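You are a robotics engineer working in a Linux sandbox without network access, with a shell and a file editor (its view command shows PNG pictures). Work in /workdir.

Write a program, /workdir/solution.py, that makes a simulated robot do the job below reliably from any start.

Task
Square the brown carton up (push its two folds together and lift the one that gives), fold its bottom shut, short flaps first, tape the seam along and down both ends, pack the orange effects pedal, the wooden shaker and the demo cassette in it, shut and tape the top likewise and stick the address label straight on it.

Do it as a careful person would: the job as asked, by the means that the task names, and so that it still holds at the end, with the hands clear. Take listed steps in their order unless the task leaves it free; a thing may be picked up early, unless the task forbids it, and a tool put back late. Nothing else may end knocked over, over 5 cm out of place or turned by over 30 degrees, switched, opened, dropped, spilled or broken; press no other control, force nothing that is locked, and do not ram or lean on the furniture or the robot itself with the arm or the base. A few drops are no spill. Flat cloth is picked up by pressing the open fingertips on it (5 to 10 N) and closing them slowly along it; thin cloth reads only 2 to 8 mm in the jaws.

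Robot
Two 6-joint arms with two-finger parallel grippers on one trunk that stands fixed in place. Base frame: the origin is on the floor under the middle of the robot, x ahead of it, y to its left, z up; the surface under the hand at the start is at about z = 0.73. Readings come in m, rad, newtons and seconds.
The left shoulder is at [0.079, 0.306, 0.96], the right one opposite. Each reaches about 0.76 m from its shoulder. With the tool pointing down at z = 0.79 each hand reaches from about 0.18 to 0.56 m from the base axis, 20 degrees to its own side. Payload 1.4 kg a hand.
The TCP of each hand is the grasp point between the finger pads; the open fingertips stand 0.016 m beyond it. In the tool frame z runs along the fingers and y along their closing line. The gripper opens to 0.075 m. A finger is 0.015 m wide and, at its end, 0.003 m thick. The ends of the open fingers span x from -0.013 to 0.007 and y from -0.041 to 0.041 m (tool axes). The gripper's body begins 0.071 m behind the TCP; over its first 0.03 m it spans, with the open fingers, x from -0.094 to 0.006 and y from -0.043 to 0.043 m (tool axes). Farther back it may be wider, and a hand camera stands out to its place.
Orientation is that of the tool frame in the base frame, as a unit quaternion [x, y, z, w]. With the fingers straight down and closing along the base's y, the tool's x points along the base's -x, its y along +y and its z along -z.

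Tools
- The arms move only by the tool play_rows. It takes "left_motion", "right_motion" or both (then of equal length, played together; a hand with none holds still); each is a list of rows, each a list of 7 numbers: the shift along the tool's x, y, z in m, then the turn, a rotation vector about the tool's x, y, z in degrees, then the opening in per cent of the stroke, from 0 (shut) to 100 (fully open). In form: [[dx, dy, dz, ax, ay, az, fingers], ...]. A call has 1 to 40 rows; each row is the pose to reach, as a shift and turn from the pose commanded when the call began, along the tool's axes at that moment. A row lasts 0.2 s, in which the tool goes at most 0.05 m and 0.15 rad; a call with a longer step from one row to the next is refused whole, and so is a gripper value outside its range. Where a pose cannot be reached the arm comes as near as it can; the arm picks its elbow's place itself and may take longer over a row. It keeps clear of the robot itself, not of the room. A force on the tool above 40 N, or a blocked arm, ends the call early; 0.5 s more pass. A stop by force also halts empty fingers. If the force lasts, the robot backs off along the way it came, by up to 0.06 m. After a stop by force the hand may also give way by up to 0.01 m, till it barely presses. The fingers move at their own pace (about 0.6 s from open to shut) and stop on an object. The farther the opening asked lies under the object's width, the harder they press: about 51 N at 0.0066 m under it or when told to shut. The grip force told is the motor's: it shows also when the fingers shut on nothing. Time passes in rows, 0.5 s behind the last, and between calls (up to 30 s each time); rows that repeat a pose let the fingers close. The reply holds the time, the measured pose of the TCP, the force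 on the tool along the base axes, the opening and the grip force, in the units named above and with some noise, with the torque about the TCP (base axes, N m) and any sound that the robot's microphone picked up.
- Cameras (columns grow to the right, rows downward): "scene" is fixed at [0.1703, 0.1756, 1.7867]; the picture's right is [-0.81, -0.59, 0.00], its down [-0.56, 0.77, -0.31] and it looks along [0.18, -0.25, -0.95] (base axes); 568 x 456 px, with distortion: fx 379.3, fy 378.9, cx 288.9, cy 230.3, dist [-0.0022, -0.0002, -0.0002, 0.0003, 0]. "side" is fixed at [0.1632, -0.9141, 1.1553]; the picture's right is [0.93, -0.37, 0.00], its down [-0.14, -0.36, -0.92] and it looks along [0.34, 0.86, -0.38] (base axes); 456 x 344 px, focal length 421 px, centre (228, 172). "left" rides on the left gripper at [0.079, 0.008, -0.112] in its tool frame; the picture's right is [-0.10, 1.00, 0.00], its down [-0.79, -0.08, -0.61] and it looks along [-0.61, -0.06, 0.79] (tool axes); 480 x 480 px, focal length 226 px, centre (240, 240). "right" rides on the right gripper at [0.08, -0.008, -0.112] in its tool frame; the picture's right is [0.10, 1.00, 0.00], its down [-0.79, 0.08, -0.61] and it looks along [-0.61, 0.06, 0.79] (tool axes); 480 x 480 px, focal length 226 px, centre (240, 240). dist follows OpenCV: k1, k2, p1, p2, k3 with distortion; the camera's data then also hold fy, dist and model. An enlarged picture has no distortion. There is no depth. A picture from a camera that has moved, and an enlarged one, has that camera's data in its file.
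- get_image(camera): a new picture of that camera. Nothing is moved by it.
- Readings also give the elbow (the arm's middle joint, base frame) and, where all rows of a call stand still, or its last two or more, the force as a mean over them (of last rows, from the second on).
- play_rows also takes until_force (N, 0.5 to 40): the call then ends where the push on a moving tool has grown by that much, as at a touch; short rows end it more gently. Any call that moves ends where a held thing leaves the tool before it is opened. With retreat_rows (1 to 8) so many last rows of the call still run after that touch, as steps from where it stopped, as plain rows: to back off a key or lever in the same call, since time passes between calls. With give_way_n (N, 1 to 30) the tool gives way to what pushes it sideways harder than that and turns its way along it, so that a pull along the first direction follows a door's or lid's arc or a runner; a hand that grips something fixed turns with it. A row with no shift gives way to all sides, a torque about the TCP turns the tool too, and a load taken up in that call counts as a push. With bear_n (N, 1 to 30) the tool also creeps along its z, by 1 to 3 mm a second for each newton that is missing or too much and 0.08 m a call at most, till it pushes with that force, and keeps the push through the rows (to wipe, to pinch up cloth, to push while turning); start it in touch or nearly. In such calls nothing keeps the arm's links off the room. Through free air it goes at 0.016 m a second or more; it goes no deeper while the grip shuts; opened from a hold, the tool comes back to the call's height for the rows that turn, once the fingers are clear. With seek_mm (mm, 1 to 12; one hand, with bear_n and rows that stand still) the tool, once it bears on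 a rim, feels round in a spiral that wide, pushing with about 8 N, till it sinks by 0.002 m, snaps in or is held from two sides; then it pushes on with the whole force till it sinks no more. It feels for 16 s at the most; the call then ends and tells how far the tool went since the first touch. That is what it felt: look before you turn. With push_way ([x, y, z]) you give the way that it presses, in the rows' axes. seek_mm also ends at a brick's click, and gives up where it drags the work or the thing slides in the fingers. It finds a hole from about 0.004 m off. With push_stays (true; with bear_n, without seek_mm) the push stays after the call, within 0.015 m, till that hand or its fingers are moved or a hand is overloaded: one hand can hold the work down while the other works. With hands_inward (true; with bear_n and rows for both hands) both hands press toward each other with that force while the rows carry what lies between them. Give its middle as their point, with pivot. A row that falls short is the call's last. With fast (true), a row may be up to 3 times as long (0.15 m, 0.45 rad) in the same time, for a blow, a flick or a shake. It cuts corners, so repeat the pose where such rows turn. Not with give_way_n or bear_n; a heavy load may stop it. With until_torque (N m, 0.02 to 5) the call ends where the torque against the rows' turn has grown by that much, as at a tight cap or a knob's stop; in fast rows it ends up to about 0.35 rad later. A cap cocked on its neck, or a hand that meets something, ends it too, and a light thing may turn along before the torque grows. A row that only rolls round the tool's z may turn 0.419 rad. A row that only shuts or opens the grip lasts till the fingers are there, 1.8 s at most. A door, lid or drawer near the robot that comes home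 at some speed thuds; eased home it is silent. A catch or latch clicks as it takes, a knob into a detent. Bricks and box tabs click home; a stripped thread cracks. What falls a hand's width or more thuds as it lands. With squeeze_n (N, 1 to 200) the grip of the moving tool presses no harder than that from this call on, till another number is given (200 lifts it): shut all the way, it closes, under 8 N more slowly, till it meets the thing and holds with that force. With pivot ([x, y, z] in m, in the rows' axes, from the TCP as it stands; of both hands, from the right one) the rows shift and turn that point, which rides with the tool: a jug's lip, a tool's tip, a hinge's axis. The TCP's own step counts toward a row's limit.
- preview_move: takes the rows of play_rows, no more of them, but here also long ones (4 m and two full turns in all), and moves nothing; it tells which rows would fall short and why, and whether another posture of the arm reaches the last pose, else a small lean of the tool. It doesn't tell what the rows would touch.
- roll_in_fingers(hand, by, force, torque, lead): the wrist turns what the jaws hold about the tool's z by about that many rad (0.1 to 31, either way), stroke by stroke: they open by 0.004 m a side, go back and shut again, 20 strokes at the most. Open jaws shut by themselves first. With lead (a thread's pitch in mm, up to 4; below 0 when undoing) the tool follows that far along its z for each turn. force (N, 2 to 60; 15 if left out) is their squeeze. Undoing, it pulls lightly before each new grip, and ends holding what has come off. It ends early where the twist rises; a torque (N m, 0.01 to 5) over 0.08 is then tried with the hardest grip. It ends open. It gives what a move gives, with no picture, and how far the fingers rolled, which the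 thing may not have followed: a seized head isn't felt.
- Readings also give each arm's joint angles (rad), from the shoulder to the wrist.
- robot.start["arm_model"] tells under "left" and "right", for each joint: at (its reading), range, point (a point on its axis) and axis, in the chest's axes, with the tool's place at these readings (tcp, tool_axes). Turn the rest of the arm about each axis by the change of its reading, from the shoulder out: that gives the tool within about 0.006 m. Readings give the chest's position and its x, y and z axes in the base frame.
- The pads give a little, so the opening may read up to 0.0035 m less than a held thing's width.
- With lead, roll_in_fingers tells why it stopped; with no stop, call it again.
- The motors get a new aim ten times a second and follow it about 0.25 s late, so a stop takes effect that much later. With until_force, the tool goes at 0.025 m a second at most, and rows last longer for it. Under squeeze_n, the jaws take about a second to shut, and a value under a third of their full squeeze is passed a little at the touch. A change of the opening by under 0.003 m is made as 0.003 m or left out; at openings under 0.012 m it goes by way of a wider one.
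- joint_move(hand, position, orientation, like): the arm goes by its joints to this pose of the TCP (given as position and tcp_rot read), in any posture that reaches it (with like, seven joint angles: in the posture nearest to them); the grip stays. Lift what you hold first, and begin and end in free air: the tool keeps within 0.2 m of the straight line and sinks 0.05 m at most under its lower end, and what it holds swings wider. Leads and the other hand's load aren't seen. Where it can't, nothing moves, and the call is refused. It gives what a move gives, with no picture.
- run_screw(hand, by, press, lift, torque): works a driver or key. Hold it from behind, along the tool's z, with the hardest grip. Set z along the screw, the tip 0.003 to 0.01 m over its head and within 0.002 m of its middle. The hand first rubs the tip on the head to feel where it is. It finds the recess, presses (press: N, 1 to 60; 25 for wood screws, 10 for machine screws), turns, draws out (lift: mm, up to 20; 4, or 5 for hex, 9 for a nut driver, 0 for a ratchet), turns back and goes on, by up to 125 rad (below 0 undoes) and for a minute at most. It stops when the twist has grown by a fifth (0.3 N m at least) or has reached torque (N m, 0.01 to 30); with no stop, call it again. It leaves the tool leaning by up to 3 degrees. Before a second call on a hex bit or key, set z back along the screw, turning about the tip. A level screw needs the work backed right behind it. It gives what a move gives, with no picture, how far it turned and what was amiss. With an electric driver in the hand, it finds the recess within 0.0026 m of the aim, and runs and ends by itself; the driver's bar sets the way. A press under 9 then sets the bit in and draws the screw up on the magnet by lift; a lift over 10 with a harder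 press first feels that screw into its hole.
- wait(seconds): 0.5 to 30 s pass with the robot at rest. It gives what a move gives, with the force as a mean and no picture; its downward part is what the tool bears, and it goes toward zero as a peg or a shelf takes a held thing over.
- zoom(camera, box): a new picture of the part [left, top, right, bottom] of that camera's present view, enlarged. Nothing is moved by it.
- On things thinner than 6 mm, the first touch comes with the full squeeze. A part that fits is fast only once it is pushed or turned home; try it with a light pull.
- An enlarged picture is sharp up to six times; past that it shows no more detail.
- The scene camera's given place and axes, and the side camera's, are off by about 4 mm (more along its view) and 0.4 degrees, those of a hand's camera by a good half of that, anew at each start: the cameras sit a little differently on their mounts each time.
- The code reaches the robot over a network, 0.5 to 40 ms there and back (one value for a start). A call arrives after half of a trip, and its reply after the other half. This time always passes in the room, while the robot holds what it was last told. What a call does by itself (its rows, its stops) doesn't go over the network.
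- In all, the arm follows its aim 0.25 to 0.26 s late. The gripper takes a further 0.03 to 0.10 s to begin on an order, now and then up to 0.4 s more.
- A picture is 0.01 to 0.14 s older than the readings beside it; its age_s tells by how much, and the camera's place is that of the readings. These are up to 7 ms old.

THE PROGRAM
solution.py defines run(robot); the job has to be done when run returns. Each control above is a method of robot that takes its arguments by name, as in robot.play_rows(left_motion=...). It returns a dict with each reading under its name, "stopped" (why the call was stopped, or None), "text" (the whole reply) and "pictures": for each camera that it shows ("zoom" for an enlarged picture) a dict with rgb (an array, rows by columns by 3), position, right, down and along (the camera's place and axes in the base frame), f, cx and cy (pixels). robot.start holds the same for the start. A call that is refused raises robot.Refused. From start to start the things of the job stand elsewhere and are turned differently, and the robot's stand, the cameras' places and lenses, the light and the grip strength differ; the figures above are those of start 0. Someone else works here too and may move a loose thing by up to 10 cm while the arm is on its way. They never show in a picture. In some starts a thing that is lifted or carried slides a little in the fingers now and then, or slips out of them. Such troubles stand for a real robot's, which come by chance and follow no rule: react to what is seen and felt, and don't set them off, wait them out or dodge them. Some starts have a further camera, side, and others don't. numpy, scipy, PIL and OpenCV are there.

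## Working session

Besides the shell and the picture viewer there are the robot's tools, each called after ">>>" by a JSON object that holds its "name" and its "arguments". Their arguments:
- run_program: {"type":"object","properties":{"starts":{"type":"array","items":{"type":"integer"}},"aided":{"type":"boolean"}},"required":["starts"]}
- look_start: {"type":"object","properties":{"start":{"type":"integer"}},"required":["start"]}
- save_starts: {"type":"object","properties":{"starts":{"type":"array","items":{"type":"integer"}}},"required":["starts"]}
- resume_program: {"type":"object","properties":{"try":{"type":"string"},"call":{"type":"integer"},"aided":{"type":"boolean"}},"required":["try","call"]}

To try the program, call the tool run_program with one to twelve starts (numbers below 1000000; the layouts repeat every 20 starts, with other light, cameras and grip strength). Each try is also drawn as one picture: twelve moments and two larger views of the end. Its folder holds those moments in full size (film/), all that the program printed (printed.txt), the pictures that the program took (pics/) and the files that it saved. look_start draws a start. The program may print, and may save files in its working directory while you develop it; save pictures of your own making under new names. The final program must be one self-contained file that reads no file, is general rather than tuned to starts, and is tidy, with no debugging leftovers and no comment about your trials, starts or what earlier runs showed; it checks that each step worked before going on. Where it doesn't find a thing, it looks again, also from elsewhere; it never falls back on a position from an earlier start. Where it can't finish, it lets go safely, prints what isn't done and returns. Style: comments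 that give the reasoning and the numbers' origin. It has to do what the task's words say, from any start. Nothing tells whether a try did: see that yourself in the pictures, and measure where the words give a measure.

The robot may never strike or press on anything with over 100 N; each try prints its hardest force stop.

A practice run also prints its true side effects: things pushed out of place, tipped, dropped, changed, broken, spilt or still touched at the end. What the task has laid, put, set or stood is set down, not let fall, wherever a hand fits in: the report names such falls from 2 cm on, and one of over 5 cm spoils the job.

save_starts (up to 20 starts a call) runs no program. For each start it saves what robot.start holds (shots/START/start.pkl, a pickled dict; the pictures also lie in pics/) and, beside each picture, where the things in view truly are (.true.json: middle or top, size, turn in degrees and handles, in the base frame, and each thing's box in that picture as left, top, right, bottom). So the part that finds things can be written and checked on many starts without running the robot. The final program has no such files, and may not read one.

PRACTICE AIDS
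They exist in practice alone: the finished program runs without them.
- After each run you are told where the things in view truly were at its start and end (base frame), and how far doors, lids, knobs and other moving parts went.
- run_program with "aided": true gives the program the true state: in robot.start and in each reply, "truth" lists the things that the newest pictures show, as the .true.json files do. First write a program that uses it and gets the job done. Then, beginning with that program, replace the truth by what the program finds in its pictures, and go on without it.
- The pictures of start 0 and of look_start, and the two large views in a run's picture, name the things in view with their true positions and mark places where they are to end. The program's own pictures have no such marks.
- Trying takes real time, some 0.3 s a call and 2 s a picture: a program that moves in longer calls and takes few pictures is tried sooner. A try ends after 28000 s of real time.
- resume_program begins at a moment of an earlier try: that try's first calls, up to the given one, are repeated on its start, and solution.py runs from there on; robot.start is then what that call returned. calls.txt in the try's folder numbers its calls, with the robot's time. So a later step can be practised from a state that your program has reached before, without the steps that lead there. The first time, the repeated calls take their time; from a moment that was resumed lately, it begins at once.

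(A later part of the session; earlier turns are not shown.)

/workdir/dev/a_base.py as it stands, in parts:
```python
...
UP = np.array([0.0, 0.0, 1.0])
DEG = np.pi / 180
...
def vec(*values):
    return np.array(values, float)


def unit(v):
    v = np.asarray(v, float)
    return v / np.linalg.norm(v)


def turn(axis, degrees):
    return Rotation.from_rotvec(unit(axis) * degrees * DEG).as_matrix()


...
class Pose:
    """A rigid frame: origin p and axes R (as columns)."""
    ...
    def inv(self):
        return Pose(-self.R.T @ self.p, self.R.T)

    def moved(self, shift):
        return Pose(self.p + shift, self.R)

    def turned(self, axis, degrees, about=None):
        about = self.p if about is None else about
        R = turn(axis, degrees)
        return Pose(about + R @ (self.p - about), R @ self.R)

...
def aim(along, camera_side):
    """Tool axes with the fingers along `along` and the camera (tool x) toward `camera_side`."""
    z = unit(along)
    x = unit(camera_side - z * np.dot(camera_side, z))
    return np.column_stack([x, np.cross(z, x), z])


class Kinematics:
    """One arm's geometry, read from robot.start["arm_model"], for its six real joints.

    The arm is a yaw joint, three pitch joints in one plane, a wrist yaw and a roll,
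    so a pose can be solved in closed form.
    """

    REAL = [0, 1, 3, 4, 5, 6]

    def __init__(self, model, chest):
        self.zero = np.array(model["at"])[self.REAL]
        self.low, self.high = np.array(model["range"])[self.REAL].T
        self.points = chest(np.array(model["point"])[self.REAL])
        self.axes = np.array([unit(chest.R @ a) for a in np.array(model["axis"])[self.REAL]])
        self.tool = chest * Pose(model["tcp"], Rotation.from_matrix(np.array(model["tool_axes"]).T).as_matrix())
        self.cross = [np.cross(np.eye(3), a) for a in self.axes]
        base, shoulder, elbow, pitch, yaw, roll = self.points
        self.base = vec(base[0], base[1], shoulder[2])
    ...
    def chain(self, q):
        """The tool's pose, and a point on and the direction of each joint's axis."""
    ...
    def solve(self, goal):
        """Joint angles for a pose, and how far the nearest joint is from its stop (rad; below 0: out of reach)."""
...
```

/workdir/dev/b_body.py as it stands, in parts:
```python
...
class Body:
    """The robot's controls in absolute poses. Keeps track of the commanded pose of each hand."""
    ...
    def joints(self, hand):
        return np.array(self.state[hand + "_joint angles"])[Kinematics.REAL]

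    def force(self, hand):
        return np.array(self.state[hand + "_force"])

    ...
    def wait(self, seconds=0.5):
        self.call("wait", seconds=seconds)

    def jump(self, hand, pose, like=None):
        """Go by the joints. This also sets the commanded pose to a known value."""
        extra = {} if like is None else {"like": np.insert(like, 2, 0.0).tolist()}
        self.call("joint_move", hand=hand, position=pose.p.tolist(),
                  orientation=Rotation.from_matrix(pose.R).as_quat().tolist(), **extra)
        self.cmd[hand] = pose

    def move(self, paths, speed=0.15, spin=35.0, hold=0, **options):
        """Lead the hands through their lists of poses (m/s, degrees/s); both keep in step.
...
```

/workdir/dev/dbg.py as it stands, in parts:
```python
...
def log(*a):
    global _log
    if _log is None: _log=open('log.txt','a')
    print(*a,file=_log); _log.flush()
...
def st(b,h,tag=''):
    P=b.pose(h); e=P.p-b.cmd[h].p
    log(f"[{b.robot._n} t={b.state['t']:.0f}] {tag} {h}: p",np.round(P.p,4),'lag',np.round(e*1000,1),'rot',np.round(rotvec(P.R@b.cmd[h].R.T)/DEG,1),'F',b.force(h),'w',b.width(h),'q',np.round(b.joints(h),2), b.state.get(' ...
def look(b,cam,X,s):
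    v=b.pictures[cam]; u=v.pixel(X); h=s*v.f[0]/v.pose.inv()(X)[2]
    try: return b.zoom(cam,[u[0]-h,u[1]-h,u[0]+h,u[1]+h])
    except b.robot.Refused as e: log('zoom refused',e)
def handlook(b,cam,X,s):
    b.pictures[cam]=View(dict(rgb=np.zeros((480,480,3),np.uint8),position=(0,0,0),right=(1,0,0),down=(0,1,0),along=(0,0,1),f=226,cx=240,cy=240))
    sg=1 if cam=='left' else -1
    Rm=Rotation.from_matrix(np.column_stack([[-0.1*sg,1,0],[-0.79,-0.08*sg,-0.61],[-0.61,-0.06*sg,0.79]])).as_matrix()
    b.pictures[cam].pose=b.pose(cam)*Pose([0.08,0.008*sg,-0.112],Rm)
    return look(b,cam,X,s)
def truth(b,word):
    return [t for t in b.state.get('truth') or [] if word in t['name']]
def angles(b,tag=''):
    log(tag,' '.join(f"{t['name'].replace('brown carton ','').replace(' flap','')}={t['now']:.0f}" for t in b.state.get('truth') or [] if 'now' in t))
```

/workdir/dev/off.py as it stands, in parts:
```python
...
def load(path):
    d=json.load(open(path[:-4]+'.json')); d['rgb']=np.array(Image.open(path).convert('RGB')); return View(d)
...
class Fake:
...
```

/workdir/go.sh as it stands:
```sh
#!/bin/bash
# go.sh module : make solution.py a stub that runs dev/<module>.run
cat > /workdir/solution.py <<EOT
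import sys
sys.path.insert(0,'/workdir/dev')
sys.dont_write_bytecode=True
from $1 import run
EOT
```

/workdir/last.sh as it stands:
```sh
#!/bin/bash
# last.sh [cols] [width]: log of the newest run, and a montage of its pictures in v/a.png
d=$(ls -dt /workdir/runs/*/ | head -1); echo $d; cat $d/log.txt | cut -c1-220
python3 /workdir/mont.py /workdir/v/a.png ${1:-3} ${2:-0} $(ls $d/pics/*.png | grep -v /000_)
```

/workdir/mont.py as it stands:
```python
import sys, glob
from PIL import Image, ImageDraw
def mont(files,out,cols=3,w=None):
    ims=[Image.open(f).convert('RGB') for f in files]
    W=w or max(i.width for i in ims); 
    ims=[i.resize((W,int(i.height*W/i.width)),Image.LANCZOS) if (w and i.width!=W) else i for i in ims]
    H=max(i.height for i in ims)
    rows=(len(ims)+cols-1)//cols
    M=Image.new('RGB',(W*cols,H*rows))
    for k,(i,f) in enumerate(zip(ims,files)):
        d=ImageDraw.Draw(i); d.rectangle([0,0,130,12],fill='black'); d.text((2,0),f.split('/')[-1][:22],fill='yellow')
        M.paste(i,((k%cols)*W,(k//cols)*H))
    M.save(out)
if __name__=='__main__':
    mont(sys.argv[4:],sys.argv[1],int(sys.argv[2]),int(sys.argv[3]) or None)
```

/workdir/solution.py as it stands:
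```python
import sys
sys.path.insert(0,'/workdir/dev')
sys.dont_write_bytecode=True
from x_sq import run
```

View /workdir/v/a.png

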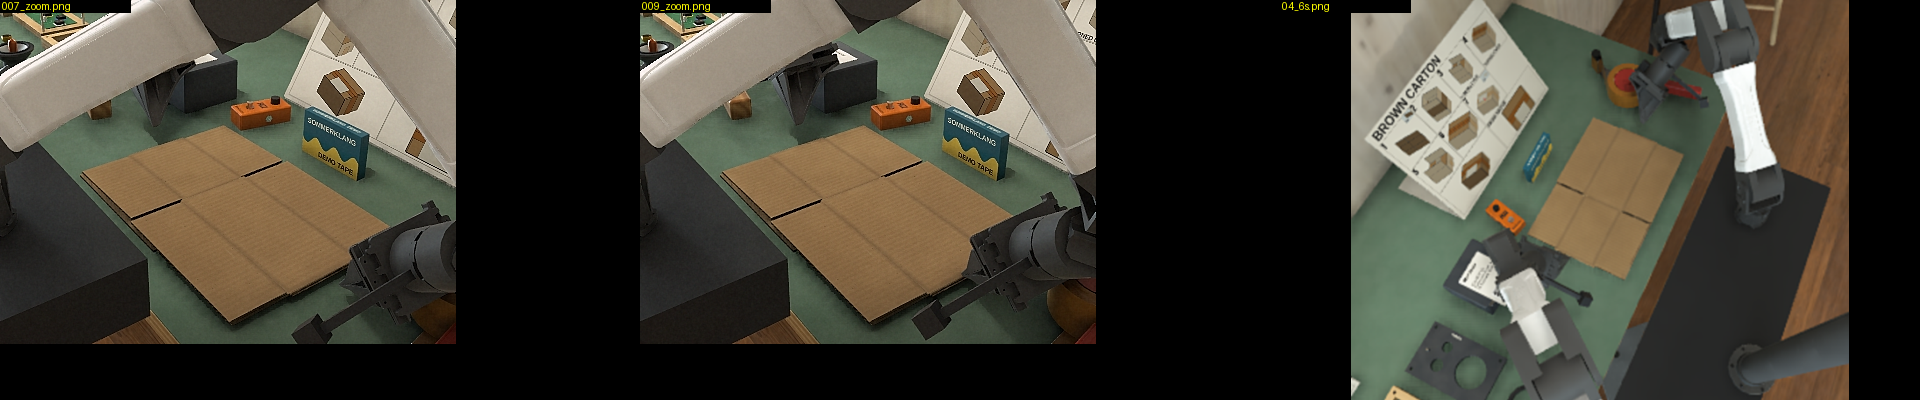

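```bash
cd /workdir; cat > dev/c_space.py <<'EOF'
from b_body import *

TIP = 0.016


def by_tip(point, along, camera_side):
    """The TCP pose that puts the fingertips' end at `point`."""
    R = aim(along, camera_side)
    return Pose(point - TIP * R[:, 2], R)


def hand_spheres(opening):
    """The gripper as spheres (x, y, z, radius) in the tool frame, for an opening in m."""
    balls = []
    for side in (-1, 1):
        # A finger is a wedge: flat on the camera's side, widening toward -x, thickening outward.
        for back, width, thick in ((0.003, 0.010, 0.003), (0.012, 0.020, 0.005), (0.024, 0.031, 0.007),
                                   (0.038, 0.043, 0.013), (0.052, 0.056, 0.020), (0.066, 0.078, 0.026),
                                   (0.082, 0.102, 0.030)):
            r = thick / 2
            for x in np.linspace(0.007 - r, 0.007 - width + r, 2 if back < 0.02 else 4):
                balls.append((x, side * (opening / 2 + r), TIP - back, r))
        balls += [(x, side * 0.030, -0.088, 0.014) for x in (-0.007, -0.032, -0.057, -0.082)]
    balls += [(x, 0, -0.088, 0.014) for x in (-0.007, -0.044, -0.082)]
    balls += [(-0.08, 0, -0.11, 0.016)] + [(-0.044, 0, z, 0.031) for z in (-0.115, -0.14, -0.166)]
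    balls += [(x, 0, -0.127, 0.010) for x in (0.0, 0.02, 0.04, 0.06)] + [(0.085, 0, -0.126, 0.022)]
    return np.array(balls)


def arm_spheres(arm, q):
    """The links from the elbow to the wrist as spheres in the base frame."""
    pose, points, axes = arm.chain(q)
    elbow, pitch, wrist = points[2], points[3], pose(arm.wrist)
    balls = [(*(elbow + (pitch - elbow) * s), 0.045 - 0.008 * s) for s in np.linspace(0, 1, 7)]
    balls += [(*(points[1] + (elbow - points[1]) * s), 0.04) for s in (0.25, 0.5, 0.75)]
    # The wrist yaw motor sits beside the hand, on its axis.
    motor = unit(points[4] - wrist)
    balls += [(*(wrist + motor * 0.055), 0.036), (*((wrist + pitch) / 2 + motor * 0.045), 0.034)]
    return np.array(balls)


class Block:
    """An upright box that stands for a thing the arms must keep off."""

    def __init__(self, name, frame, size):
        self.name, self.frame, self.half = name, frame, np.array(size, float) / 2

    def distance(self, points):
        d = np.abs((points - self.frame.p) @ self.frame.R) - self.half
        return np.linalg.norm(np.maximum(d, 0), axis=-1) + np.minimum(d.max(-1), 0)


def clearance(balls, blocks):
    return min((block.distance(balls[:, :3]) - balls[:, 3]).min() for block in blocks) if blocks else 1.0


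def between(balls, others):
    gaps = np.linalg.norm(balls[:, None, :3] - others[None, :, :3], axis=-1) - balls[:, None, 3] - others[None, :, 3]
    return gaps.min()


def placed(balls, pose):
    return np.column_stack([pose(balls[:, :3]), balls[:, 3]])
EOF
cat >> dev/dbg.py <<'EOF'
from c_space import *
import glob as _g
def things(n):
    T={}
    for f in _g.glob(f'/workdir/shots/{n%20}/pics/*.true.json'):
        for t in json.load(open(f))['things']: T[t['name']]=t
    return T
def blocks_of(n,gun=None):
    T=things(n); B=[]
    for k,t in T.items():
        if 'size' in t and 'centre' in t and 'carton' not in k and 'label' not in k and 'gun' not in k:
            B.append(Block(k,Pose(t['centre'],turn(UP,t['yaw'])),t['size']))
    t=T['address label']; F=Pose(t['centre'],turn(UP,t['yaw']))
    B.append(Block('feeder',Pose(F(0,0.026,-0.038),F.R),(0.12,0.118,0.075))); B.append(Block('label',F,(0.076,0.114,0.004)))
    if gun is not None:
        B+= [Block('roll',Pose(gun(0.036,0.009,0),gun.R),(0.108,0.108,0.058)),Block('handle',Pose(gun(-0.088,-0.017,0),gun.R),(0.13,0.024,0.032)),Block('head',Pose(gun(0.125,-0.035,0),gun.R),(0.06,0.06,0.058))]
    return B
def check(b,h,P,B,opening=0,tag=''):
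    q,m=b.arm[h].solve(P); s=np.vstack([placed(hand_spheres(opening),P),arm_spheres(b.arm[h],q)])
    c=[(clearance(s,[k]),k.name) for k in B]
    low=(s[8:,2]-s[8:,3]); 
    return f'{tag} {h} margin {m:.2f} q {np.round(q,2)} clear {min(c)[0]*1000:.0f} {min(c)[1]}'
EOF
cat > dev/x_sq.py <<'EOF'
from dbg import *
def snap(b,X,tag,s=0.22):
    look(b,'scene',X,s); angles(b,tag); log('   ',[(t['centre'],t['yaw'],t['tilt']) for t in truth(b,'brown carton') if t['name']=='brown carton'])
def run(robot):
    b=Body(robot)
    C=Pose([0.375,-0.185,0.73],turn(UP,-90)); u,v,_=C.R.T
    B=blocks_of(9,Pose([0.424,-0.571,0.759],turn(UP,10)))
    L=lambda x,z: by_tip(C(x,-0.035,z),u*0.5-UP*0.85+v*0.3,-v)
    Rr=lambda x,z: by_tip(C(x,-0.035,z),-u*0.45-UP*0.85+v*0.3,-v)
    log(check(b,'left',L(-0.115,0),B)); log(check(b,'right',Rr(0.265,0),B)); log(check(b,'right',Rr(0.27,0.14),B))
    if not hasattr(robot,'joint_move'): return
    b.jump('left',L(-0.115,0.1)); b.jump('right',Rr(0.268,0.1))
    b.move({'left':[0,L(-0.115,0.025)],'right':[0,Rr(0.268,0.025)]},hold=2)
    z={}
    for h,f,x in (('left',L,-0.115),('right',Rr,0.268)):
        b.move({h:f(x,-0.03)},speed=0.02,until_force=4); st(b,h,'touch')
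        z[h]=b.pose(h)(0,0,0.016)[2]-0.73
    log(z)
    b.move({'left':L(-0.100,z['left']-0.002),'right':Rr(0.24,z['right'])},speed=0.03); st(b,'left');st(b,'right')
    snap(b,C(0.07,0,0.05),'pushed')
    for th in (10,25,45,70,90):
        t=th*DEG
        r=0.143 if th<20 else 0.135
        b.move({'right':Rr(0.105-0.012+r*np.cos(t),z['right']+r*np.sin(t)-0.004)},speed=0.05); st(b,'left');st(b,'right')
        snap(b,C(0.07,0,0.05),f'th{th}')
    b.move({'right':Rr(0.27,0.14)},speed=0.1); b.wait(1)
    snap(b,C(0.07,0,0.05),f'released')
if __name__=='__main__':
    from off import Fake
    import dbg; log=print; run(Fake(9))
EOF
cd dev; python3 x_sq.py
```

```text
 left margin 1.03 q [ 0.8   0.73  2.03 -0.2   1.44  0.92] clear 40 label
 right margin 0.96 q [-0.73  0.73  1.92  0.58  1.01 -0.68] clear 10 roll
 right margin 0.48 q [-0.74  0.44  1.73  1.06  1.01 -0.69] clear 113 roll
```

>>> {"name": "run_program", "arguments": {"starts": [9], "aided": true}}

```text
start 9: the program ran to its end; ended at 23 s after 20 calls; force stops 0; side effects: none; picture: runs/011_start9/film.png
truly, at the start (base frame, m): brown carton middle [0.375, -0.185, 0.732], turned -90.0 degrees; orange effects pedal middle [0.564, -0.095, 0.749], turned -102.0 degrees; brown carton inside top [0.33, -0.185, 0.808], turned -90.0 degrees; wooden shaker middle [0.364, 0.108, 0.748], turned -13.0 degrees; demo cassette middle [0.565, -0.26, 0.765], turned -88.0 degrees; address label middle [0.5, 0.055, 0.805], turned -90.0 degrees; woofer middle [0.315, 0.365, 0.759], turned -90.0 degrees; brass thumb nut middle [0.295, 0.463, 0.737], turned -90.0 degrees; brass thumb nut middle [0.35, 0.463, 0.737], turned -90.0 degrees; woofer ring middle [0.315, 0.245, 0.735], turned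 -90.0 degrees; plywood frame middle [0.49, 0.385, 0.742], turned 0.0 degrees; brown carton left bottom flap middle [0.29, -0.155, 0.738], turned to 0.0 degrees (shut 90.0, open 0.0); brown carton front bottom flap middle [0.286, -0.185, 0.732], turned to 0.0 degrees (shut 90.0, open 0.0); brown carton left wall middle [0.375, -0.155, 0.738], turned to 2.0 degrees (shut 90.0, open 0.0); brown carton back bottom flap middle [0.286, -0.335, 0.741], turned to 0.0 degrees (shut 90.0, open 0.0); brown carton back wall middle [0.375, -0.335, 0.741], turned to 178.0 degrees (shut 90.0, open 0.0)
truly, at the end (base frame, m): brown carton middle [0.387, -0.175, 0.732], turned -76.0 degrees; orange effects pedal middle [0.564, -0.095, 0.749], turned -102.0 degrees; brown carton inside top [0.343, -0.185, 0.808], turned -76.0 degrees; wooden shaker middle [0.364, 0.108, 0.748], turned -13.0 degrees; demo cassette middle [0.565, -0.26, 0.765], turned -88.0 degrees; address label middle [0.5, 0.055, 0.805], turned -90.0 degrees; brown carton left wall middle [0.379, -0.145, 0.738], turned to 2.0 degrees (shut 90.0, open 0.0); brown carton left bottom flap middle [0.297, -0.166, 0.739], turned to -0.9 degrees (shut 90.0, open 0.0); brown carton front bottom flap middle [0.3, -0.196, 0.732], turned to 1.1 degrees (shut 90.0, open 0.0); brown carton left top flap middle [0.462, -0.125, 0.738], turned to 0.3 degrees (shut 90.0, open 0.0); brown carton front top flap middle [0.473, -0.154, 0.732], turned to -0.1 degrees (shut 90.0, open 0.0); label feeder middle [0.526, 0.055, 0.767], turned -90.0 degrees; red tape gun middle [0.424, -0.571, 0.759], turned 10.0 degrees; brown carton back wall middle [0.422, -0.32, 0.741], turned to 178.0 degrees (shut 90.0, open 0.0); brown carton back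 bottom flap middle [0.336, -0.341, 0.741], turned to -0.1 degrees (shut 90.0, open 0.0); brown carton right bottom flap middle [0.347, -0.37, 0.735], turned to 0.5 degrees (shut 90.0, open 0.0)
truly, parts that move: brown carton left bottom flap turns from 90 (shut) to 0 (open) degrees: 0 at the start, -1.6 to 0 on the way, -0.9 at the end; brown carton front bottom flap turns from 90 (shut) to 0 (open) degrees: 0 at the start, 0 to 2.1 on the way, 1.1 at the end; brown carton left wall turns from 90 (shut) to 0 (open) degrees: 2 at the start, 2 to 2 on the way, 2 at the end; brown carton back bottom flap turns from 90 (shut) to 0 (open) degrees: 0 at the start, -0.1 to 0.2 on the way, -0.1 at the end; brown carton back wall turns from 90 (shut) to 0 (open) degrees: 178 at the start, 178 to 178 on the way, 178 at the end; brown carton left top flap turns from 90 (shut) to 0 (open) degrees: 0 at the start, 0 to 0.3 on the way, 0.3 at the end; brown carton front top flap turns from 90 (shut) to 0 (open) degrees: 0 at the start, -0.1 to 0.1 on the way, -0.1 at the end; brown carton back top flap turns from 90 (shut) to 0 (open) degrees: 0 at the start, -1.1 to 0 on the way, -1.1 at the end
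```

```bash
cd /workdir; ./last.sh 4 400
```

```text
/workdir/runs/011_start9/
 left margin 1.03 q [ 0.8   0.73  2.03 -0.2   1.44  0.92] clear 40 label
 right margin 0.96 q [-0.73  0.73  1.92  0.58  1.01 -0.68] clear 10 roll
 right margin 0.48 q [-0.74  0.44  1.73  1.06  1.01 -0.69] clear 113 roll
[5 t=7] touch left: p [ 0.334  -0.0623  0.7512] lag [-1.3 -0.1  0. ] rot [-0.   0.1 -0.1] F [ 0.6 -0.8  0.1] w 0.0 q [ 0.8   0.7   2.03 -0.18  1.44  0.92] stopped in row 7 (left hand): the force on the tool changed by as
[6 t=10] touch right: p [ 0.3357 -0.4603  0.7444] lag [ 0.5 -0.2  0. ] rot [-0.4  0.  -0. ] F [0.  0.6 0.4] w 0.0 q [-0.73  0.73  1.91  0.58  1.02 -0.68] stopped in row 10 (right hand): the force on the tool changed by a
{'left': np.float64(0.00800207919394702), 'right': np.float64(0.0008506917394492941)}
[7 t=11]  left: p [ 0.3343 -0.0735  0.7511] lag [-1.   3.7  1.9] rot [ 0.2 -0.1  0.1] F [-1.   2.1  1.8] w 0.0 q [ 0.82  0.72  1.99 -0.16  1.46  0.94] 
[7 t=11]  right: p [ 0.3384 -0.4443  0.7442] lag [  3.2 -12.2  -0.1] rot [-2.1 -1.2 -0.2] F [-1.  -3.8  2.9] w 0.0 q [-0.69  0.68  2.01  0.48  1.02 -0.62] 
pushed right wall=2 left wall=2 left bottom=0 right bottom=-0 back wall=178 back bottom=0 front bottom=0 right top=-0 left top=0
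    [([0.375, -0.184, 0.732], -90.0, 0)]
[9 t=12]  left: p [ 0.3343 -0.0734  0.7511] lag [-1.   3.8  1.9] rot [ 0.2 -0.1  0.1] F [-1.   3.2  4.2] w 0.0 q [ 0.82  0.72  1.99 -0.16  1.46  0.94] 
[9 t=12]  right: p [ 0.3438 -0.4426  0.7615] lag [  8.6 -16.6  -3.7] rot [-3.6 -2.4  0.1] F [-0.6 -3.  -0.4] w 0.0 q [-0.67  0.61  2.02  0.49  1.03 -0.61] 
th10 right wall=2 left wall=2 left bottom=0 right bottom=-0 back wall=178 back bottom=0 front bottom=0 right top=-0 left top=0
    [([0.377, -0.183, 0.737], -89.0, 3)]
[11 t=14]  left: p [ 0.3343 -0.0734  0.7511] lag [-1.   3.8  1.9] rot [ 0.2 -0.1  0.1] F [-1.6  3.   4.3] w 0.0 q [ 0.82  0.72  1.99 -0.16  1.46  0.94] 
[11 t=14]  right: p [ 0.3519 -0.437   0.7938] lag [ 16.7 -29.5  -3.6] rot [-6.9 -4.2 -0. ] F [ 1.5 -6.7 -0.2] w 0.0 q [-0.63  0.48  2.06  0.5   1.06 -0.56] 
th25 left wall=2 right wall=2 left bottom=0 right bottom=-0 back wall=178 front bottom=0 back bottom=0 left top=0 right top=-0
    [([0.379, -0.181, 0.746], -88.0, 8)]
[13 t=15]  left: p [ 0.3343 -0.0733  0.751 ] lag [-1.   3.9  1.8] rot [0.2 0.  0.1] F [-1.5  2.8  3.7] w 0.0 q [ 0.82  0.72  1.99 -0.16  1.46  0.94] 
[13 t=15]  right: p [ 0.3625 -0.4261  0.836 ] lag [ 27.3 -45.5   0.2] rot [-10.8  -6.7  -0.6] F [ 1.4 -8.7  1.2] w 0.0 q [-0.57  0.32  2.08  0.53  1.1  -0.49] 
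th45 left wall=2 right wall=2 left bottom=0 right bottom=-0 back wall=178 front bottom=0 back bottom=0 left top=0 right top=-0 front top=-0
    [([0.382, -0.178, 0.758], -86.0, 15)]
[15 t=17]  left: p [ 0.3343 -0.073   0.751 ] lag [-1.   4.2  1.8] rot [0.3 0.4 0.5] F [-0.6  4.   6. ] w 0.0 q [ 0.82  0.72  1.99 -0.15  1.46  0.94] 
[15 t=17]  right: p [ 0.3842 -0.4068  0.877 ] lag [ 49.  -75.5   9.8] rot [-17.8 -11.7  -2.8] F [  2.1 -13.6   4.7] w 0.0 q [-0.45  0.14  2.13  0.46  1.21 -0.35] 
th70 left wall=2 right wall=2 left bottom=0 right bottom=-0 back wall=178 front bottom=0 back bottom=0 left top=0 right top=-0 front top=-0
    [([0.389, -0.17, 0.771], -82.0, 22)]
[17 t=19]  left: p [ 0.334  -0.0719  0.7512] lag [-1.3  5.3  2. ] rot [0.2 0.8 1.3] F [-0.2 -0.1  0.3] w 0.0 q [ 0.82  0.72  1.99 -0.14  1.45  0.96] stopped in row 5 (right hand): the arm was blocked (hand on something o
[17 t=19]  right: p [ 0.432  -0.3869  0.9165] lag [ 96.8 -64.8  47.7] rot [-24.5 -23.2  -7. ] F [ 0.9 -0.3 -0.3] w 0.0 q [-0.31  0.04  2.17  0.25  1.33 -0.2 ] stopped in row 5 (right hand): the arm was blocked (hand on s
th90 left wall=2 left bottom=-2 front bottom=2 left top=0 right wall=2 back wall=178 front top=0 right bottom=0 right top=2 back bottom=0
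    [([0.396, -0.172, 0.762], -72.0, 13)]
released left wall=2 left bottom=-1 front bottom=1 left top=0 front top=-0 back wall=178 back bottom=-0 right bottom=0
    [([0.387, -0.175, 0.732], -76.0, 0)]
```

```bash
cd /workdir; grep blocked runs/011_start9/log.txt | head -1 | cut -c150-; cat >> dev/dbg.py <<'EOF'
_call=Body.call
_rec=[]
def _spy(self,name,**a):
    r=_call(self,name,**a); return r
def rec(b,h):
    _rec.append((h,b.cmd[h],b.pose(h),b.joints(h),b.force(h),np.array(b.state[h+'_ft_torque']))); pickle.dump(_rec,open('rec.pkl','wb'))
EOF
cat > dev/x_k.py <<'EOF'
from dbg import *
def run(robot):
    b=Body(robot)
    # press on the bare bench and shear in several directions
    h='right'
    P=by_tip(vec(0.50,-0.42,0.73),vec(0.2,0,-1),vec(-1,0,0))
    b.jump(h,P.moved(0.1*UP)); b.move({h:[0,P.moved(0.02*UP)]},hold=2)
    b.move({h:P.moved(-0.03*UP)},speed=0.03,hold=3); st(b,h); rec(b,h)
    for d in [(0.02,0,0),(-0.02,0,0),(0,0.03,0),(0,-0.03,0),(0,0,-0.02),(0.03,0.03,-0.02),(-0.03,-0.03,-0.02)]:
        for t in (0,12):
            b.move({h:P.moved(vec(*d)-0.03*UP).turned(UP,t)},speed=0.05,hold=3); st(b,h); rec(b,h)
    for k in range(6):
        s=b.move({h:P.moved(-(0.06+0.015*k)*UP)},speed=0.05,hold=3); st(b,h)
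        if s: log(s); break
        rec(b,h)
    b.move({h:P.moved(0.05*UP)},speed=0.1)
EOF
./go.sh x_k
```

```text
stopped in row 5 (right hand): the arm was blocked (hand on something outside); the commanded pose is now the measured one
```

>>> {"name": "run_program", "arguments": {"starts": [17], "aided": true}}

```text
start 17: the program ran to its end; ended at 40 s after 22 calls; force stops 1, the hardest at 42 N; side effects: none; picture: runs/012_start17/film.png
truly, at the start (base frame, m): brown carton middle [0.375, -0.135, 0.732], turned -90.0 degrees; orange effects pedal middle [0.347, 0.056, 0.749], turned -94.0 degrees; brown carton inside top [0.33, -0.135, 0.808], turned -90.0 degrees; wooden shaker middle [0.286, 0.142, 0.748], turned 99.0 degrees; demo cassette middle [0.565, -0.21, 0.765], turned -88.0 degrees; address label middle [0.5, 0.105, 0.805], turned -90.0 degrees; label feeder middle [0.526, 0.105, 0.767], turned -90.0 degrees; brown carton back bottom flap middle [0.286, -0.285, 0.741], turned to 0.0 degrees (shut 90.0, open 0.0); woofer ring middle [0.315, 0.295, 0.735], turned -90.0 degrees; brown carton back wall middle [0.375, -0.285, 0.741], turned to 178.0 degrees (shut 90.0, open 0.0); brown carton right bottom flap middle [0.29, -0.315, 0.734], turned to -0.0 degrees (shut 90.0, open 0.0); brown carton right wall middle [0.375, -0.315, 0.734], turned to 2.0 degrees (shut 90.0, open 0.0); brown carton left bottom flap middle [0.29, -0.105, 0.738], turned to 0.0 degrees (shut 90.0, open 0.0); brown carton left wall middle [0.375, -0.105, 0.738], turned to 2.0 degrees (shut 90.0, open 0.0); brown carton front bottom flap middle [0.286, -0.135, 0.732], turned to 0.0 degrees (shut 90.0, open 0.0); brown carton back top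 flap middle [0.464, -0.285, 0.741], turned to 0.0 degrees (shut 90.0, open 0.0)
truly, at the end (base frame, m): brown carton middle [0.375, -0.135, 0.732], turned -90.0 degrees; orange effects pedal middle [0.347, 0.056, 0.749], turned -94.0 degrees; brown carton inside top [0.33, -0.135, 0.808], turned -90.0 degrees; wooden shaker middle [0.286, 0.142, 0.748], turned 99.0 degrees; demo cassette middle [0.565, -0.21, 0.765], turned -88.0 degrees; address label middle [0.5, 0.105, 0.805], turned -90.0 degrees; red tape gun middle [0.424, -0.521, 0.759], turned 10.0 degrees; brown carton right top flap middle [0.46, -0.315, 0.734], turned to -0.0 degrees (shut 90.0, open 0.0); brown carton back top flap middle [0.464, -0.285, 0.741], turned to 0.0 degrees (shut 90.0, open 0.0); brown carton right wall middle [0.375, -0.315, 0.734], turned to 2.0 degrees (shut 90.0, open 0.0); brown carton back wall middle [0.375, -0.285, 0.741], turned to 178.0 degrees (shut 90.0, open 0.0); brown carton right bottom flap middle [0.29, -0.315, 0.734], turned to -0.0 degrees (shut 90.0, open 0.0); label feeder middle [0.526, 0.105, 0.767], turned -90.0 degrees; woofer ring middle [0.315, 0.295, 0.735], turned -90.0 degrees; brown carton back bottom flap middle [0.286, -0.285, 0.741], turned to 0.0 degrees (shut 90.0, open 0.0); brown carton left bottom flap middle [0.29, -0.105, 0.738], turned to 0.0 degrees (shut 90.0, open 0.0)
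truly, parts that move: brown carton back bottom flap turns from 90 (shut) to 0 (open) degrees: 0 at the start, 0 to 0 on the way, 0 at the end; brown carton back wall turns from 90 (shut) to 0 (open) degrees: 178 at the start, 178 to 178 on the way, 178 at the end; brown carton right bottom flap turns from 90 (shut) to 0 (open) degrees: -0 at the start, -0 to -0 on the way, -0 at the end; brown carton right wall turns from 90 (shut) to 0 (open) degrees: 2 at the start, 2 to 2 on the way, 2 at the end; brown carton left bottom flap turns from 90 (shut) to 0 (open) degrees: 0 at the start, 0 to 0 on the way, 0 at the end; brown carton left wall turns from 90 (shut) to 0 (open) degrees: 2 at the start, 2 to 2 on the way, 2 at the end; brown carton front bottom flap turns from 90 (shut) to 0 (open) degrees: 0 at the start, 0 to 0 on the way, 0 at the end; brown carton back top flap turns from 90 (shut) to 0 (open) degrees: 0 at the start, 0 to 0 on the way, 0 at the end
```

```bash
cd /workdir; d=$(ls -dt runs/*/ | head -1); tail -8 $d/log.txt | cut -c1-330; python3 - $d <<'EOF'
import sys; sys.path.insert(0,'/workdir/dev')
from off import *
b=Body(Fake(17)); R=pickle.load(open(sys.argv[1]+'rec.pkl','rb'))
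D=[];T=[]
for h,c,p,q,F,M in R:
    k=b.arm[h]; qc=k.solve(c)[0]; qm=k.solve(p)[0]; pose,pts,ax=k.chain(qm)
    tau=np.cross(ax,pose.p-pts)@F+ax@M
    D.append(qm-qc);T.append(tau)
D=np.array(D);T=np.array(T)
for j in range(6):
    k=(D[:,j]@T[:,j])/(D[:,j]@D[:,j]); print(j,round(k,1),'res',np.round(np.std(T[:,j]-k*D[:,j]),3),'max',np.abs(T[:,j]).max().round(2))
EOF
```

```text
[16 t=27]  right: p [ 0.5042 -0.4156  0.7427] lag [-22.7 -25.6  47. ] rot [-5.6  5.7 -2.1] F [-6.6 -1.3 18.1] w 0.0 q [-0.2   1.03  1.23  0.77  1.61 -0.39] 
[17 t=30]  right: p [ 0.4986 -0.4273  0.7444] lag [31.7 22.7 48.7] rot [ 3.6 -5.5  2.2] F [-1.2  5.2 19.7] w 0.0 q [-0.31  0.89  1.51  0.49  1.42 -0.32] 
[18 t=32]  right: p [ 0.4977 -0.4272  0.7444] lag [30.8 22.8 48.7] rot [ 5.1 -5.9  0.5] F [-3.1  5.4 19.1] w 0.0 q [-0.31  0.89  1.51  0.5   1.36 -0.5 ] 
[19 t=34]  right: p [ 0.5018 -0.4218  0.7432] lag [ 4.9 -1.8 57.5] rot [ 0.5 -0.4 -0.2] F [-6.7  2.5 23. ] w 0.0 q [-0.27  0.95  1.38  0.61  1.51 -0.26] 
[20 t=35]  right: p [ 0.5021 -0.4217  0.7424] lag [ 5.2 -1.7 71.7] rot [ 0.5  0.3 -0.2] F [-8.   2.8 30.1] w 0.0 q [-0.26  0.96  1.36  0.63  1.51 -0.26] 
[21 t=37]  right: p [ 0.5002 -0.4215  0.7375] lag [ 3.3 -1.5 81.8] rot [ 0.5  1.6 -0.3] F [-9.4  2.5 35.1] w 0.0 q [-0.26  0.99  1.34  0.66  1.52 -0.26] 
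[22 t=38]  right: p [ 0.4963 -0.4237  0.7459] lag [ -0.6  -3.7 105.2] rot [-0.2  3.2 -0.5] F [-0.2 -0.8  2.4] w 0.0 q [-0.26  0.98  1.31  0.71  1.54 -0.25] stopped in row 3 (right hand): the force on the tool passed its limit at 42 N (the readings are from after the stop); the commanded pose is now the measured one
stopped in row 3 (right hand): the force on the tool passed its limit at 42 N (the readings are from after the stop); the commanded pose is now the measured one
0 70.7 res 0.376 max 2.22
1 75.6 res 0.58 max 12.94
2 79.0 res 0.458 max 3.8
3 11.2 res 0.16 max 2.7
4 10.3 res 0.136 max 1.28
5 8.4 res 0.083 max 0.37
```

```bash
cd /workdir; python3 - <<'EOF'
s=open('dev/a_base.py').read()
s=s.replace('''    REAL = [0, 1, 3, 4, 5, 6]
''','''    REAL = [0, 1, 3, 4, 5, 6]
    STIFFNESS = vec(80, 80, 80, 10, 10, 10)  # N m/rad: reported joint torque over joint lag
''')
s+='''
    def pushing(self, pose, force, at=None):
        """The command that leaves the soft joints at `pose` while they exert `force` at the point `at`."""
        q = self.solve(pose)[0]
        reached, points, axes = self.chain(q)
        torque = np.cross(axes, (pose.p if at is None else at) - points) @ force
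        return self.chain(q + torque / self.STIFFNESS)[0] * reached.inv() * pose
'''
open('dev/a_base.py','w').write(s)
EOF
cat > dev/x_sq.py <<'EOF'
from dbg import *
def snap(b,X,tag,s=0.22,cam='scene'):
    look(b,cam,X,s); log(tag,[t['now'] for t in truth(b,'wall')],[(t['centre'],t['yaw'],t['tilt']) for t in truth(b,'brown carton') if t['name']=='brown carton'])
def run(robot):
    b=Body(robot)
    C=Pose([0.375,-0.185,0.73],turn(UP,-90)); u,v,_=C.R.T
    B=blocks_of(9,Pose([0.424,-0.571,0.759],turn(UP,10)))
    L=lambda x,z: by_tip(C(x,-0.02,z),u*0.55-UP*0.85+v*0.15,-v)
    Rr=lambda x,z: by_tip(C(x,-0.02,z),-u*0.42-UP*0.85+v*0.1,-v)
    log(check(b,'left',L(-0.115,0),B)); log(check(b,'right',Rr(0.265,0),B)); log(check(b,'right',Rr(0.27,0.14),B))
    if not hasattr(robot,'joint_move'): return
    b.jump('left',L(-0.115,0.1)); b.jump('right',Rr(0.268,0.1))
    b.move({'left':[0,L(-0.115,0.025)],'right':[0,Rr(0.268,0.025)]},hold=2)
    z={}
    for h,f,x in (('left',L,-0.115),('right',Rr,0.268)):
        b.move({h:f(x,-0.03)},speed=0.02,until_force=4); st(b,h,'touch')
        z[h]=b.pose(h)(0,0,0.016)[2]-0.73
    log(z)
    handlook(b,'left',C(-0.105,-0.02,0.004),0.025); handlook(b,'right',C(0.255,-0.02,0.004),0.025)
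    for F in (4,10,15,20,25,30):
        b.move({'left':b.arm['left'].pushing(L(-0.108,z['left']),F*u-UP*(3+0.3*F)),'right':b.arm['right'].pushing(Rr(0.256,z['right']+0.008),-F*u)},speed=0.04,hold=2); st(b,'left');st(b,'right')
        snap(b,C(0.07,0,0.05),f'F{F}')
        if F in (10,25): handlook(b,'left',C(-0.105,-0.02,0.004),0.025); handlook(b,'right',C(0.255,-0.02,0.004),0.025)
if __name__=='__main__':
    from off import Fake
    import dbg; log=print; run(Fake(9))
EOF
./go.sh x_sq; cd dev; python3 x_sq.py
```

```text
 left margin 1.19 q [ 0.71  0.81  1.86 -0.04  1.25  0.84] clear 8 label
 right margin 0.72 q [-0.63  0.85  1.67  0.81  1.14 -0.65] clear 1 roll
 right margin 0.28 q [-0.64  0.6   1.48  1.25  1.14 -0.66] clear 106 roll
```

>>> {"name": "run_program", "arguments": {"starts": [9], "aided": true}}

```text
start 9: the program ran to its end; ended at 21 s after 23 calls; force stops 0; side effects: none; picture: runs/013_start9/film.png
truly, at the start (base frame, m): brown carton middle [0.375, -0.185, 0.732], turned -90.0 degrees; orange effects pedal middle [0.564, -0.095, 0.749], turned -102.0 degrees; brown carton inside top [0.33, -0.185, 0.808], turned -90.0 degrees; wooden shaker middle [0.364, 0.108, 0.748], turned -13.0 degrees; demo cassette middle [0.565, -0.26, 0.765], turned -88.0 degrees; address label middle [0.5, 0.055, 0.805], turned -90.0 degrees; woofer middle [0.315, 0.365, 0.759], turned -90.0 degrees; brass thumb nut middle [0.295, 0.463, 0.737], turned -90.0 degrees; brass thumb nut middle [0.35, 0.463, 0.737], turned -90.0 degrees; woofer ring middle [0.315, 0.245, 0.735], turned -90.0 degrees; plywood frame middle [0.49, 0.385, 0.742], turned 0.0 degrees; brown carton left bottom flap middle [0.29, -0.155, 0.738], turned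 to 0.0 degrees (shut 90.0, open 0.0); brown carton front bottom flap middle [0.286, -0.185, 0.732], turned to 0.0 degrees (shut 90.0, open 0.0); brown carton left wall middle [0.375, -0.155, 0.738], turned to 2.0 degrees (shut 90.0, open 0.0); brown carton back bottom flap middle [0.286, -0.335, 0.741], turned to 0.0 degrees (shut 90.0, open 0.0); brown carton back wall middle [0.375, -0.335, 0.741], turned to 178.0 degrees (shut 90.0, open 0.0)
truly, at the end (base frame, m): orange effects pedal middle [0.564, -0.095, 0.749], turned -102.0 degrees; brown carton inside top [0.329, -0.212, 0.808], turned -87.0 degrees; wooden shaker middle [0.364, 0.108, 0.748], turned -13.0 degrees; demo cassette middle [0.565, -0.26, 0.765], turned -88.0 degrees; address label middle [0.5, 0.055, 0.805], turned -90.0 degrees; brown carton left wall middle [0.372, -0.179, 0.738], turned to 2.0 degrees (shut 90.0, open 0.0); brown carton left bottom flap middle [0.287, -0.183, 0.738], turned to 0.0 degrees (shut 90.0, open 0.0); brown carton back bottom flap middle [0.292, -0.363, 0.741], turned to 0.0 degrees (shut 90.0, open 0.0); brown carton front bottom flap middle [0.285, -0.214, 0.732], turned to 0.0 degrees (shut 90.0, open 0.0); brown carton back wall middle [0.381, -0.359, 0.741], turned to 178.0 degrees (shut 90.0, open 0.0); brown carton right bottom flap middle [0.298, -0.393, 0.734], turned to -0.0 degrees (shut 90.0, open 0.0); brown carton right wall middle [0.382, -0.389, 0.734], turned to 2.0 degrees (shut 90.0, open 0.0); brown carton left top flap middle [0.457, -0.175, 0.738], turned to 0.0 degrees (shut 90.0, open 0.0); brown carton front top flap middle [0.462, -0.205, 0.732], turned to 0.0 degrees (shut 90.0, open 0.0); brown carton back top flap middle [0.47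, -0.355, 0.741], turned to 0.0 degrees (shut 90.0, open 0.0); brown carton right top flap middle [0.467, -0.385, 0.734], turned to -0.0 degrees (shut 90.0, open 0.0)
truly, parts that move: brown carton left bottom flap turns from 90 (shut) to 0 (open) degrees: 0 at the start, 0 to 0 on the way, 0 at the end; brown carton front bottom flap turns from 90 (shut) to 0 (open) degrees: 0 at the start, 0 to 0 on the way, 0 at the end; brown carton left wall turns from 90 (shut) to 0 (open) degrees: 2 at the start, 2 to 2 on the way, 2 at the end; brown carton back bottom flap turns from 90 (shut) to 0 (open) degrees: 0 at the start, 0 to 0 on the way, 0 at the end; brown carton back wall turns from 90 (shut) to 0 (open) degrees: 178 at the start, 178 to 178 on the way, 178 at the end; brown carton left top flap turns from 90 (shut) to 0 (open) degrees: 0 at the start, 0 to 0 on the way, 0 at the end; brown carton front top flap turns from 90 (shut) to 0 (open) degrees: 0 at the start, 0 to 0 on the way, 0 at the end; brown carton back top flap turns from 90 (shut) to 0 (open) degrees: 0 at the start, 0 to 0 on the way, 0 at the end
```

```bash
cd /workdir; ./last.sh 4 400
```

```text
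/workdir/runs/013_start9/
 left margin 1.19 q [ 0.71  0.81  1.86 -0.04  1.25  0.84] clear 8 label
 right margin 0.72 q [-0.63  0.85  1.67  0.81  1.14 -0.65] clear 1 roll
 right margin 0.28 q [-0.64  0.6   1.48  1.25  1.14 -0.66] clear 106 roll
[5 t=7] touch left: p [ 0.3521 -0.0616  0.7511] lag [-0.6 -0.2  0. ] rot [ 0.2  0.1 -0.2] F [ 0.4 -0.8  0. ] w 0.0 q [ 0.71  0.79  1.86 -0.01  1.25  0.83] stopped in row 8 (left hand): the force on the tool changed by as
[6 t=10] touch right: p [ 0.3541 -0.462   0.7458] lag [ 0.8 -2.   4. ] rot [-0.5 -0.2 -0.1] F [0.  0.4 0.3] w 0.0 q [-0.64  0.85  1.66  0.82  1.15 -0.65] stopped in row 11 (right hand): the force on the tool changed by a
{'left': np.float64(0.007779286191461066), 'right': np.float64(0.0014822068198169225)}
[9 t=12]  left: p [ 0.3507 -0.0681  0.7508] lag [3.5 5.4 5. ] rot [0.5 0.1 0.3] F [-0.1  2.5  2.2] w 0.0 q [0.73 0.8  1.84 0.   1.26 0.84] 
[9 t=12]  right: p [ 0.3461 -0.431   0.7593] lag [-0.4 -3.8  1.2] rot [-1.1 -0.1  0.1] F [ 0.1 -0.4  0. ] w 0.0 q [-0.6   0.81  1.72  0.86  1.1  -0.61] 
F4 [2.0, 2.0, 178.0] [([0.376, -0.18, 0.732], -91.0, 0)]
[11 t=14]  left: p [ 0.3469 -0.0931  0.7569] lag [-0.8  3.3 -2.1] rot [ 0.7  0.2 -0. ] F [-0.8  1.2  0.8] w 0.0 q [ 0.76  0.81  1.83 -0.08  1.22  0.87] 
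[11 t=14]  right: p [ 0.3379 -0.4017  0.7696] lag [ 1.2 -4.1  2.2] rot [-1.1 -0.4 -0. ] F [-0.5 -0.3  0.2] w 0.0 q [-0.58  0.81  1.73  0.94  1.02 -0.58] 
F10 [2.0, 178.0, 2.0] [([0.374, -0.205, 0.733], -88.0, 1)]
[15 t=16]  left: p [ 0.347  -0.1124  0.7694] lag [ 0.1  2.3 -1.6] rot [0.7 0.  0. ] F [-0.7  0.6  0.4] w 0.0 q [ 0.78  0.81  1.81 -0.13  1.2   0.88] 
[15 t=16]  right: p [ 0.3297 -0.3787  0.7785] lag [ 0.6 -4.1  1.2] rot [-1.1 -0.6  0. ] F [-0.5 -0.3 -0.9] w 0.0 q [-0.56  0.82  1.75  1.    0.96 -0.57] 
F15 [178.0, 2.0, 2.0] [([0.374, -0.209, 0.732], -87.0, 0)]
[17 t=17]  left: p [ 0.3445 -0.13    0.7816] lag [-0.3  2.4 -2.2] rot [0.7 0.3 0.1] F [ 0.3  0.  -0.3] w 0.0 q [ 0.79  0.81  1.8  -0.2   1.16  0.9 ] 
[17 t=17]  right: p [ 0.3244 -0.357   0.79  ] lag [ 2.2 -3.6  1. ] rot [-1.3 -0.8  0. ] F [ 0.2  0.5 -0.3] w 0.0 q [-0.54  0.83  1.76  1.06  0.89 -0.54] 
F20 [2.0, 178.0, 2.0] [([0.374, -0.209, 0.732], -87.0, 0)]
[19 t=19]  left: p [ 0.3426 -0.1472  0.7959] lag [ 1.1  2.1 -1.5] rot [0.6 0.2 0.4] F [-0.5  1.  -0.1] w 0.0 q [ 0.81  0.81  1.79 -0.25  1.13  0.92] 
[19 t=19]  right: p [ 0.3173 -0.3369  0.8029] lag [ 0.8 -3.1  0.8] rot [-1.  -0.6  0.2] F [-0.6  0.1  0.5] w 0.0 q [-0.52  0.83  1.78  1.13  0.83 -0.53] 
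F25 [2.0, 178.0, 2.0] [([0.374, -0.209, 0.732], -87.0, 0)]
[23 t=21]  left: p [ 0.3377 -0.1635  0.8098] lag [ 0.7  1.8 -1.8] rot [0.5 0.2 0.1] F [ 0.4  0.  -0.1] w 0.0 q [ 0.83  0.81  1.78 -0.31  1.1   0.93] 
[23 t=21]  right: p [ 0.313  -0.3188  0.8171] lag [ 1.  -2.7  0.9] rot [-1.  -0.7  0.1] F [1.1 0.1 0.4] w 0.0 q [-0.5   0.84  1.79  1.19  0.76 -0.5 ] 
F30 [2.0, 178.0, 2.0] [([0.374, -0.209, 0.732], -87.0, 0)]
```

```bash
cd /workdir; python3 mont.py v/a.png 2 0 $(ls runs/013_start9/pics/*zoom.png | head -2); sed -i "s/z\['right'\]+0.008),-F\*u)/z['right']+0.002),-F*u-UP*1.5)/; s/L(-0.108,z\['left'\]),F\*u-UP\*(3+0.3\*F)/L(-0.112,z['left']),0.8*F*u-UP*(4+0.5*F)/; s/for F in (4,10,15,20,25,30)/for F in (3,7,11,15,20,25,30)/; s/if F in (10,25)/if F in (11,25)/" dev/x_sq.py
```

```text
(no output)
```

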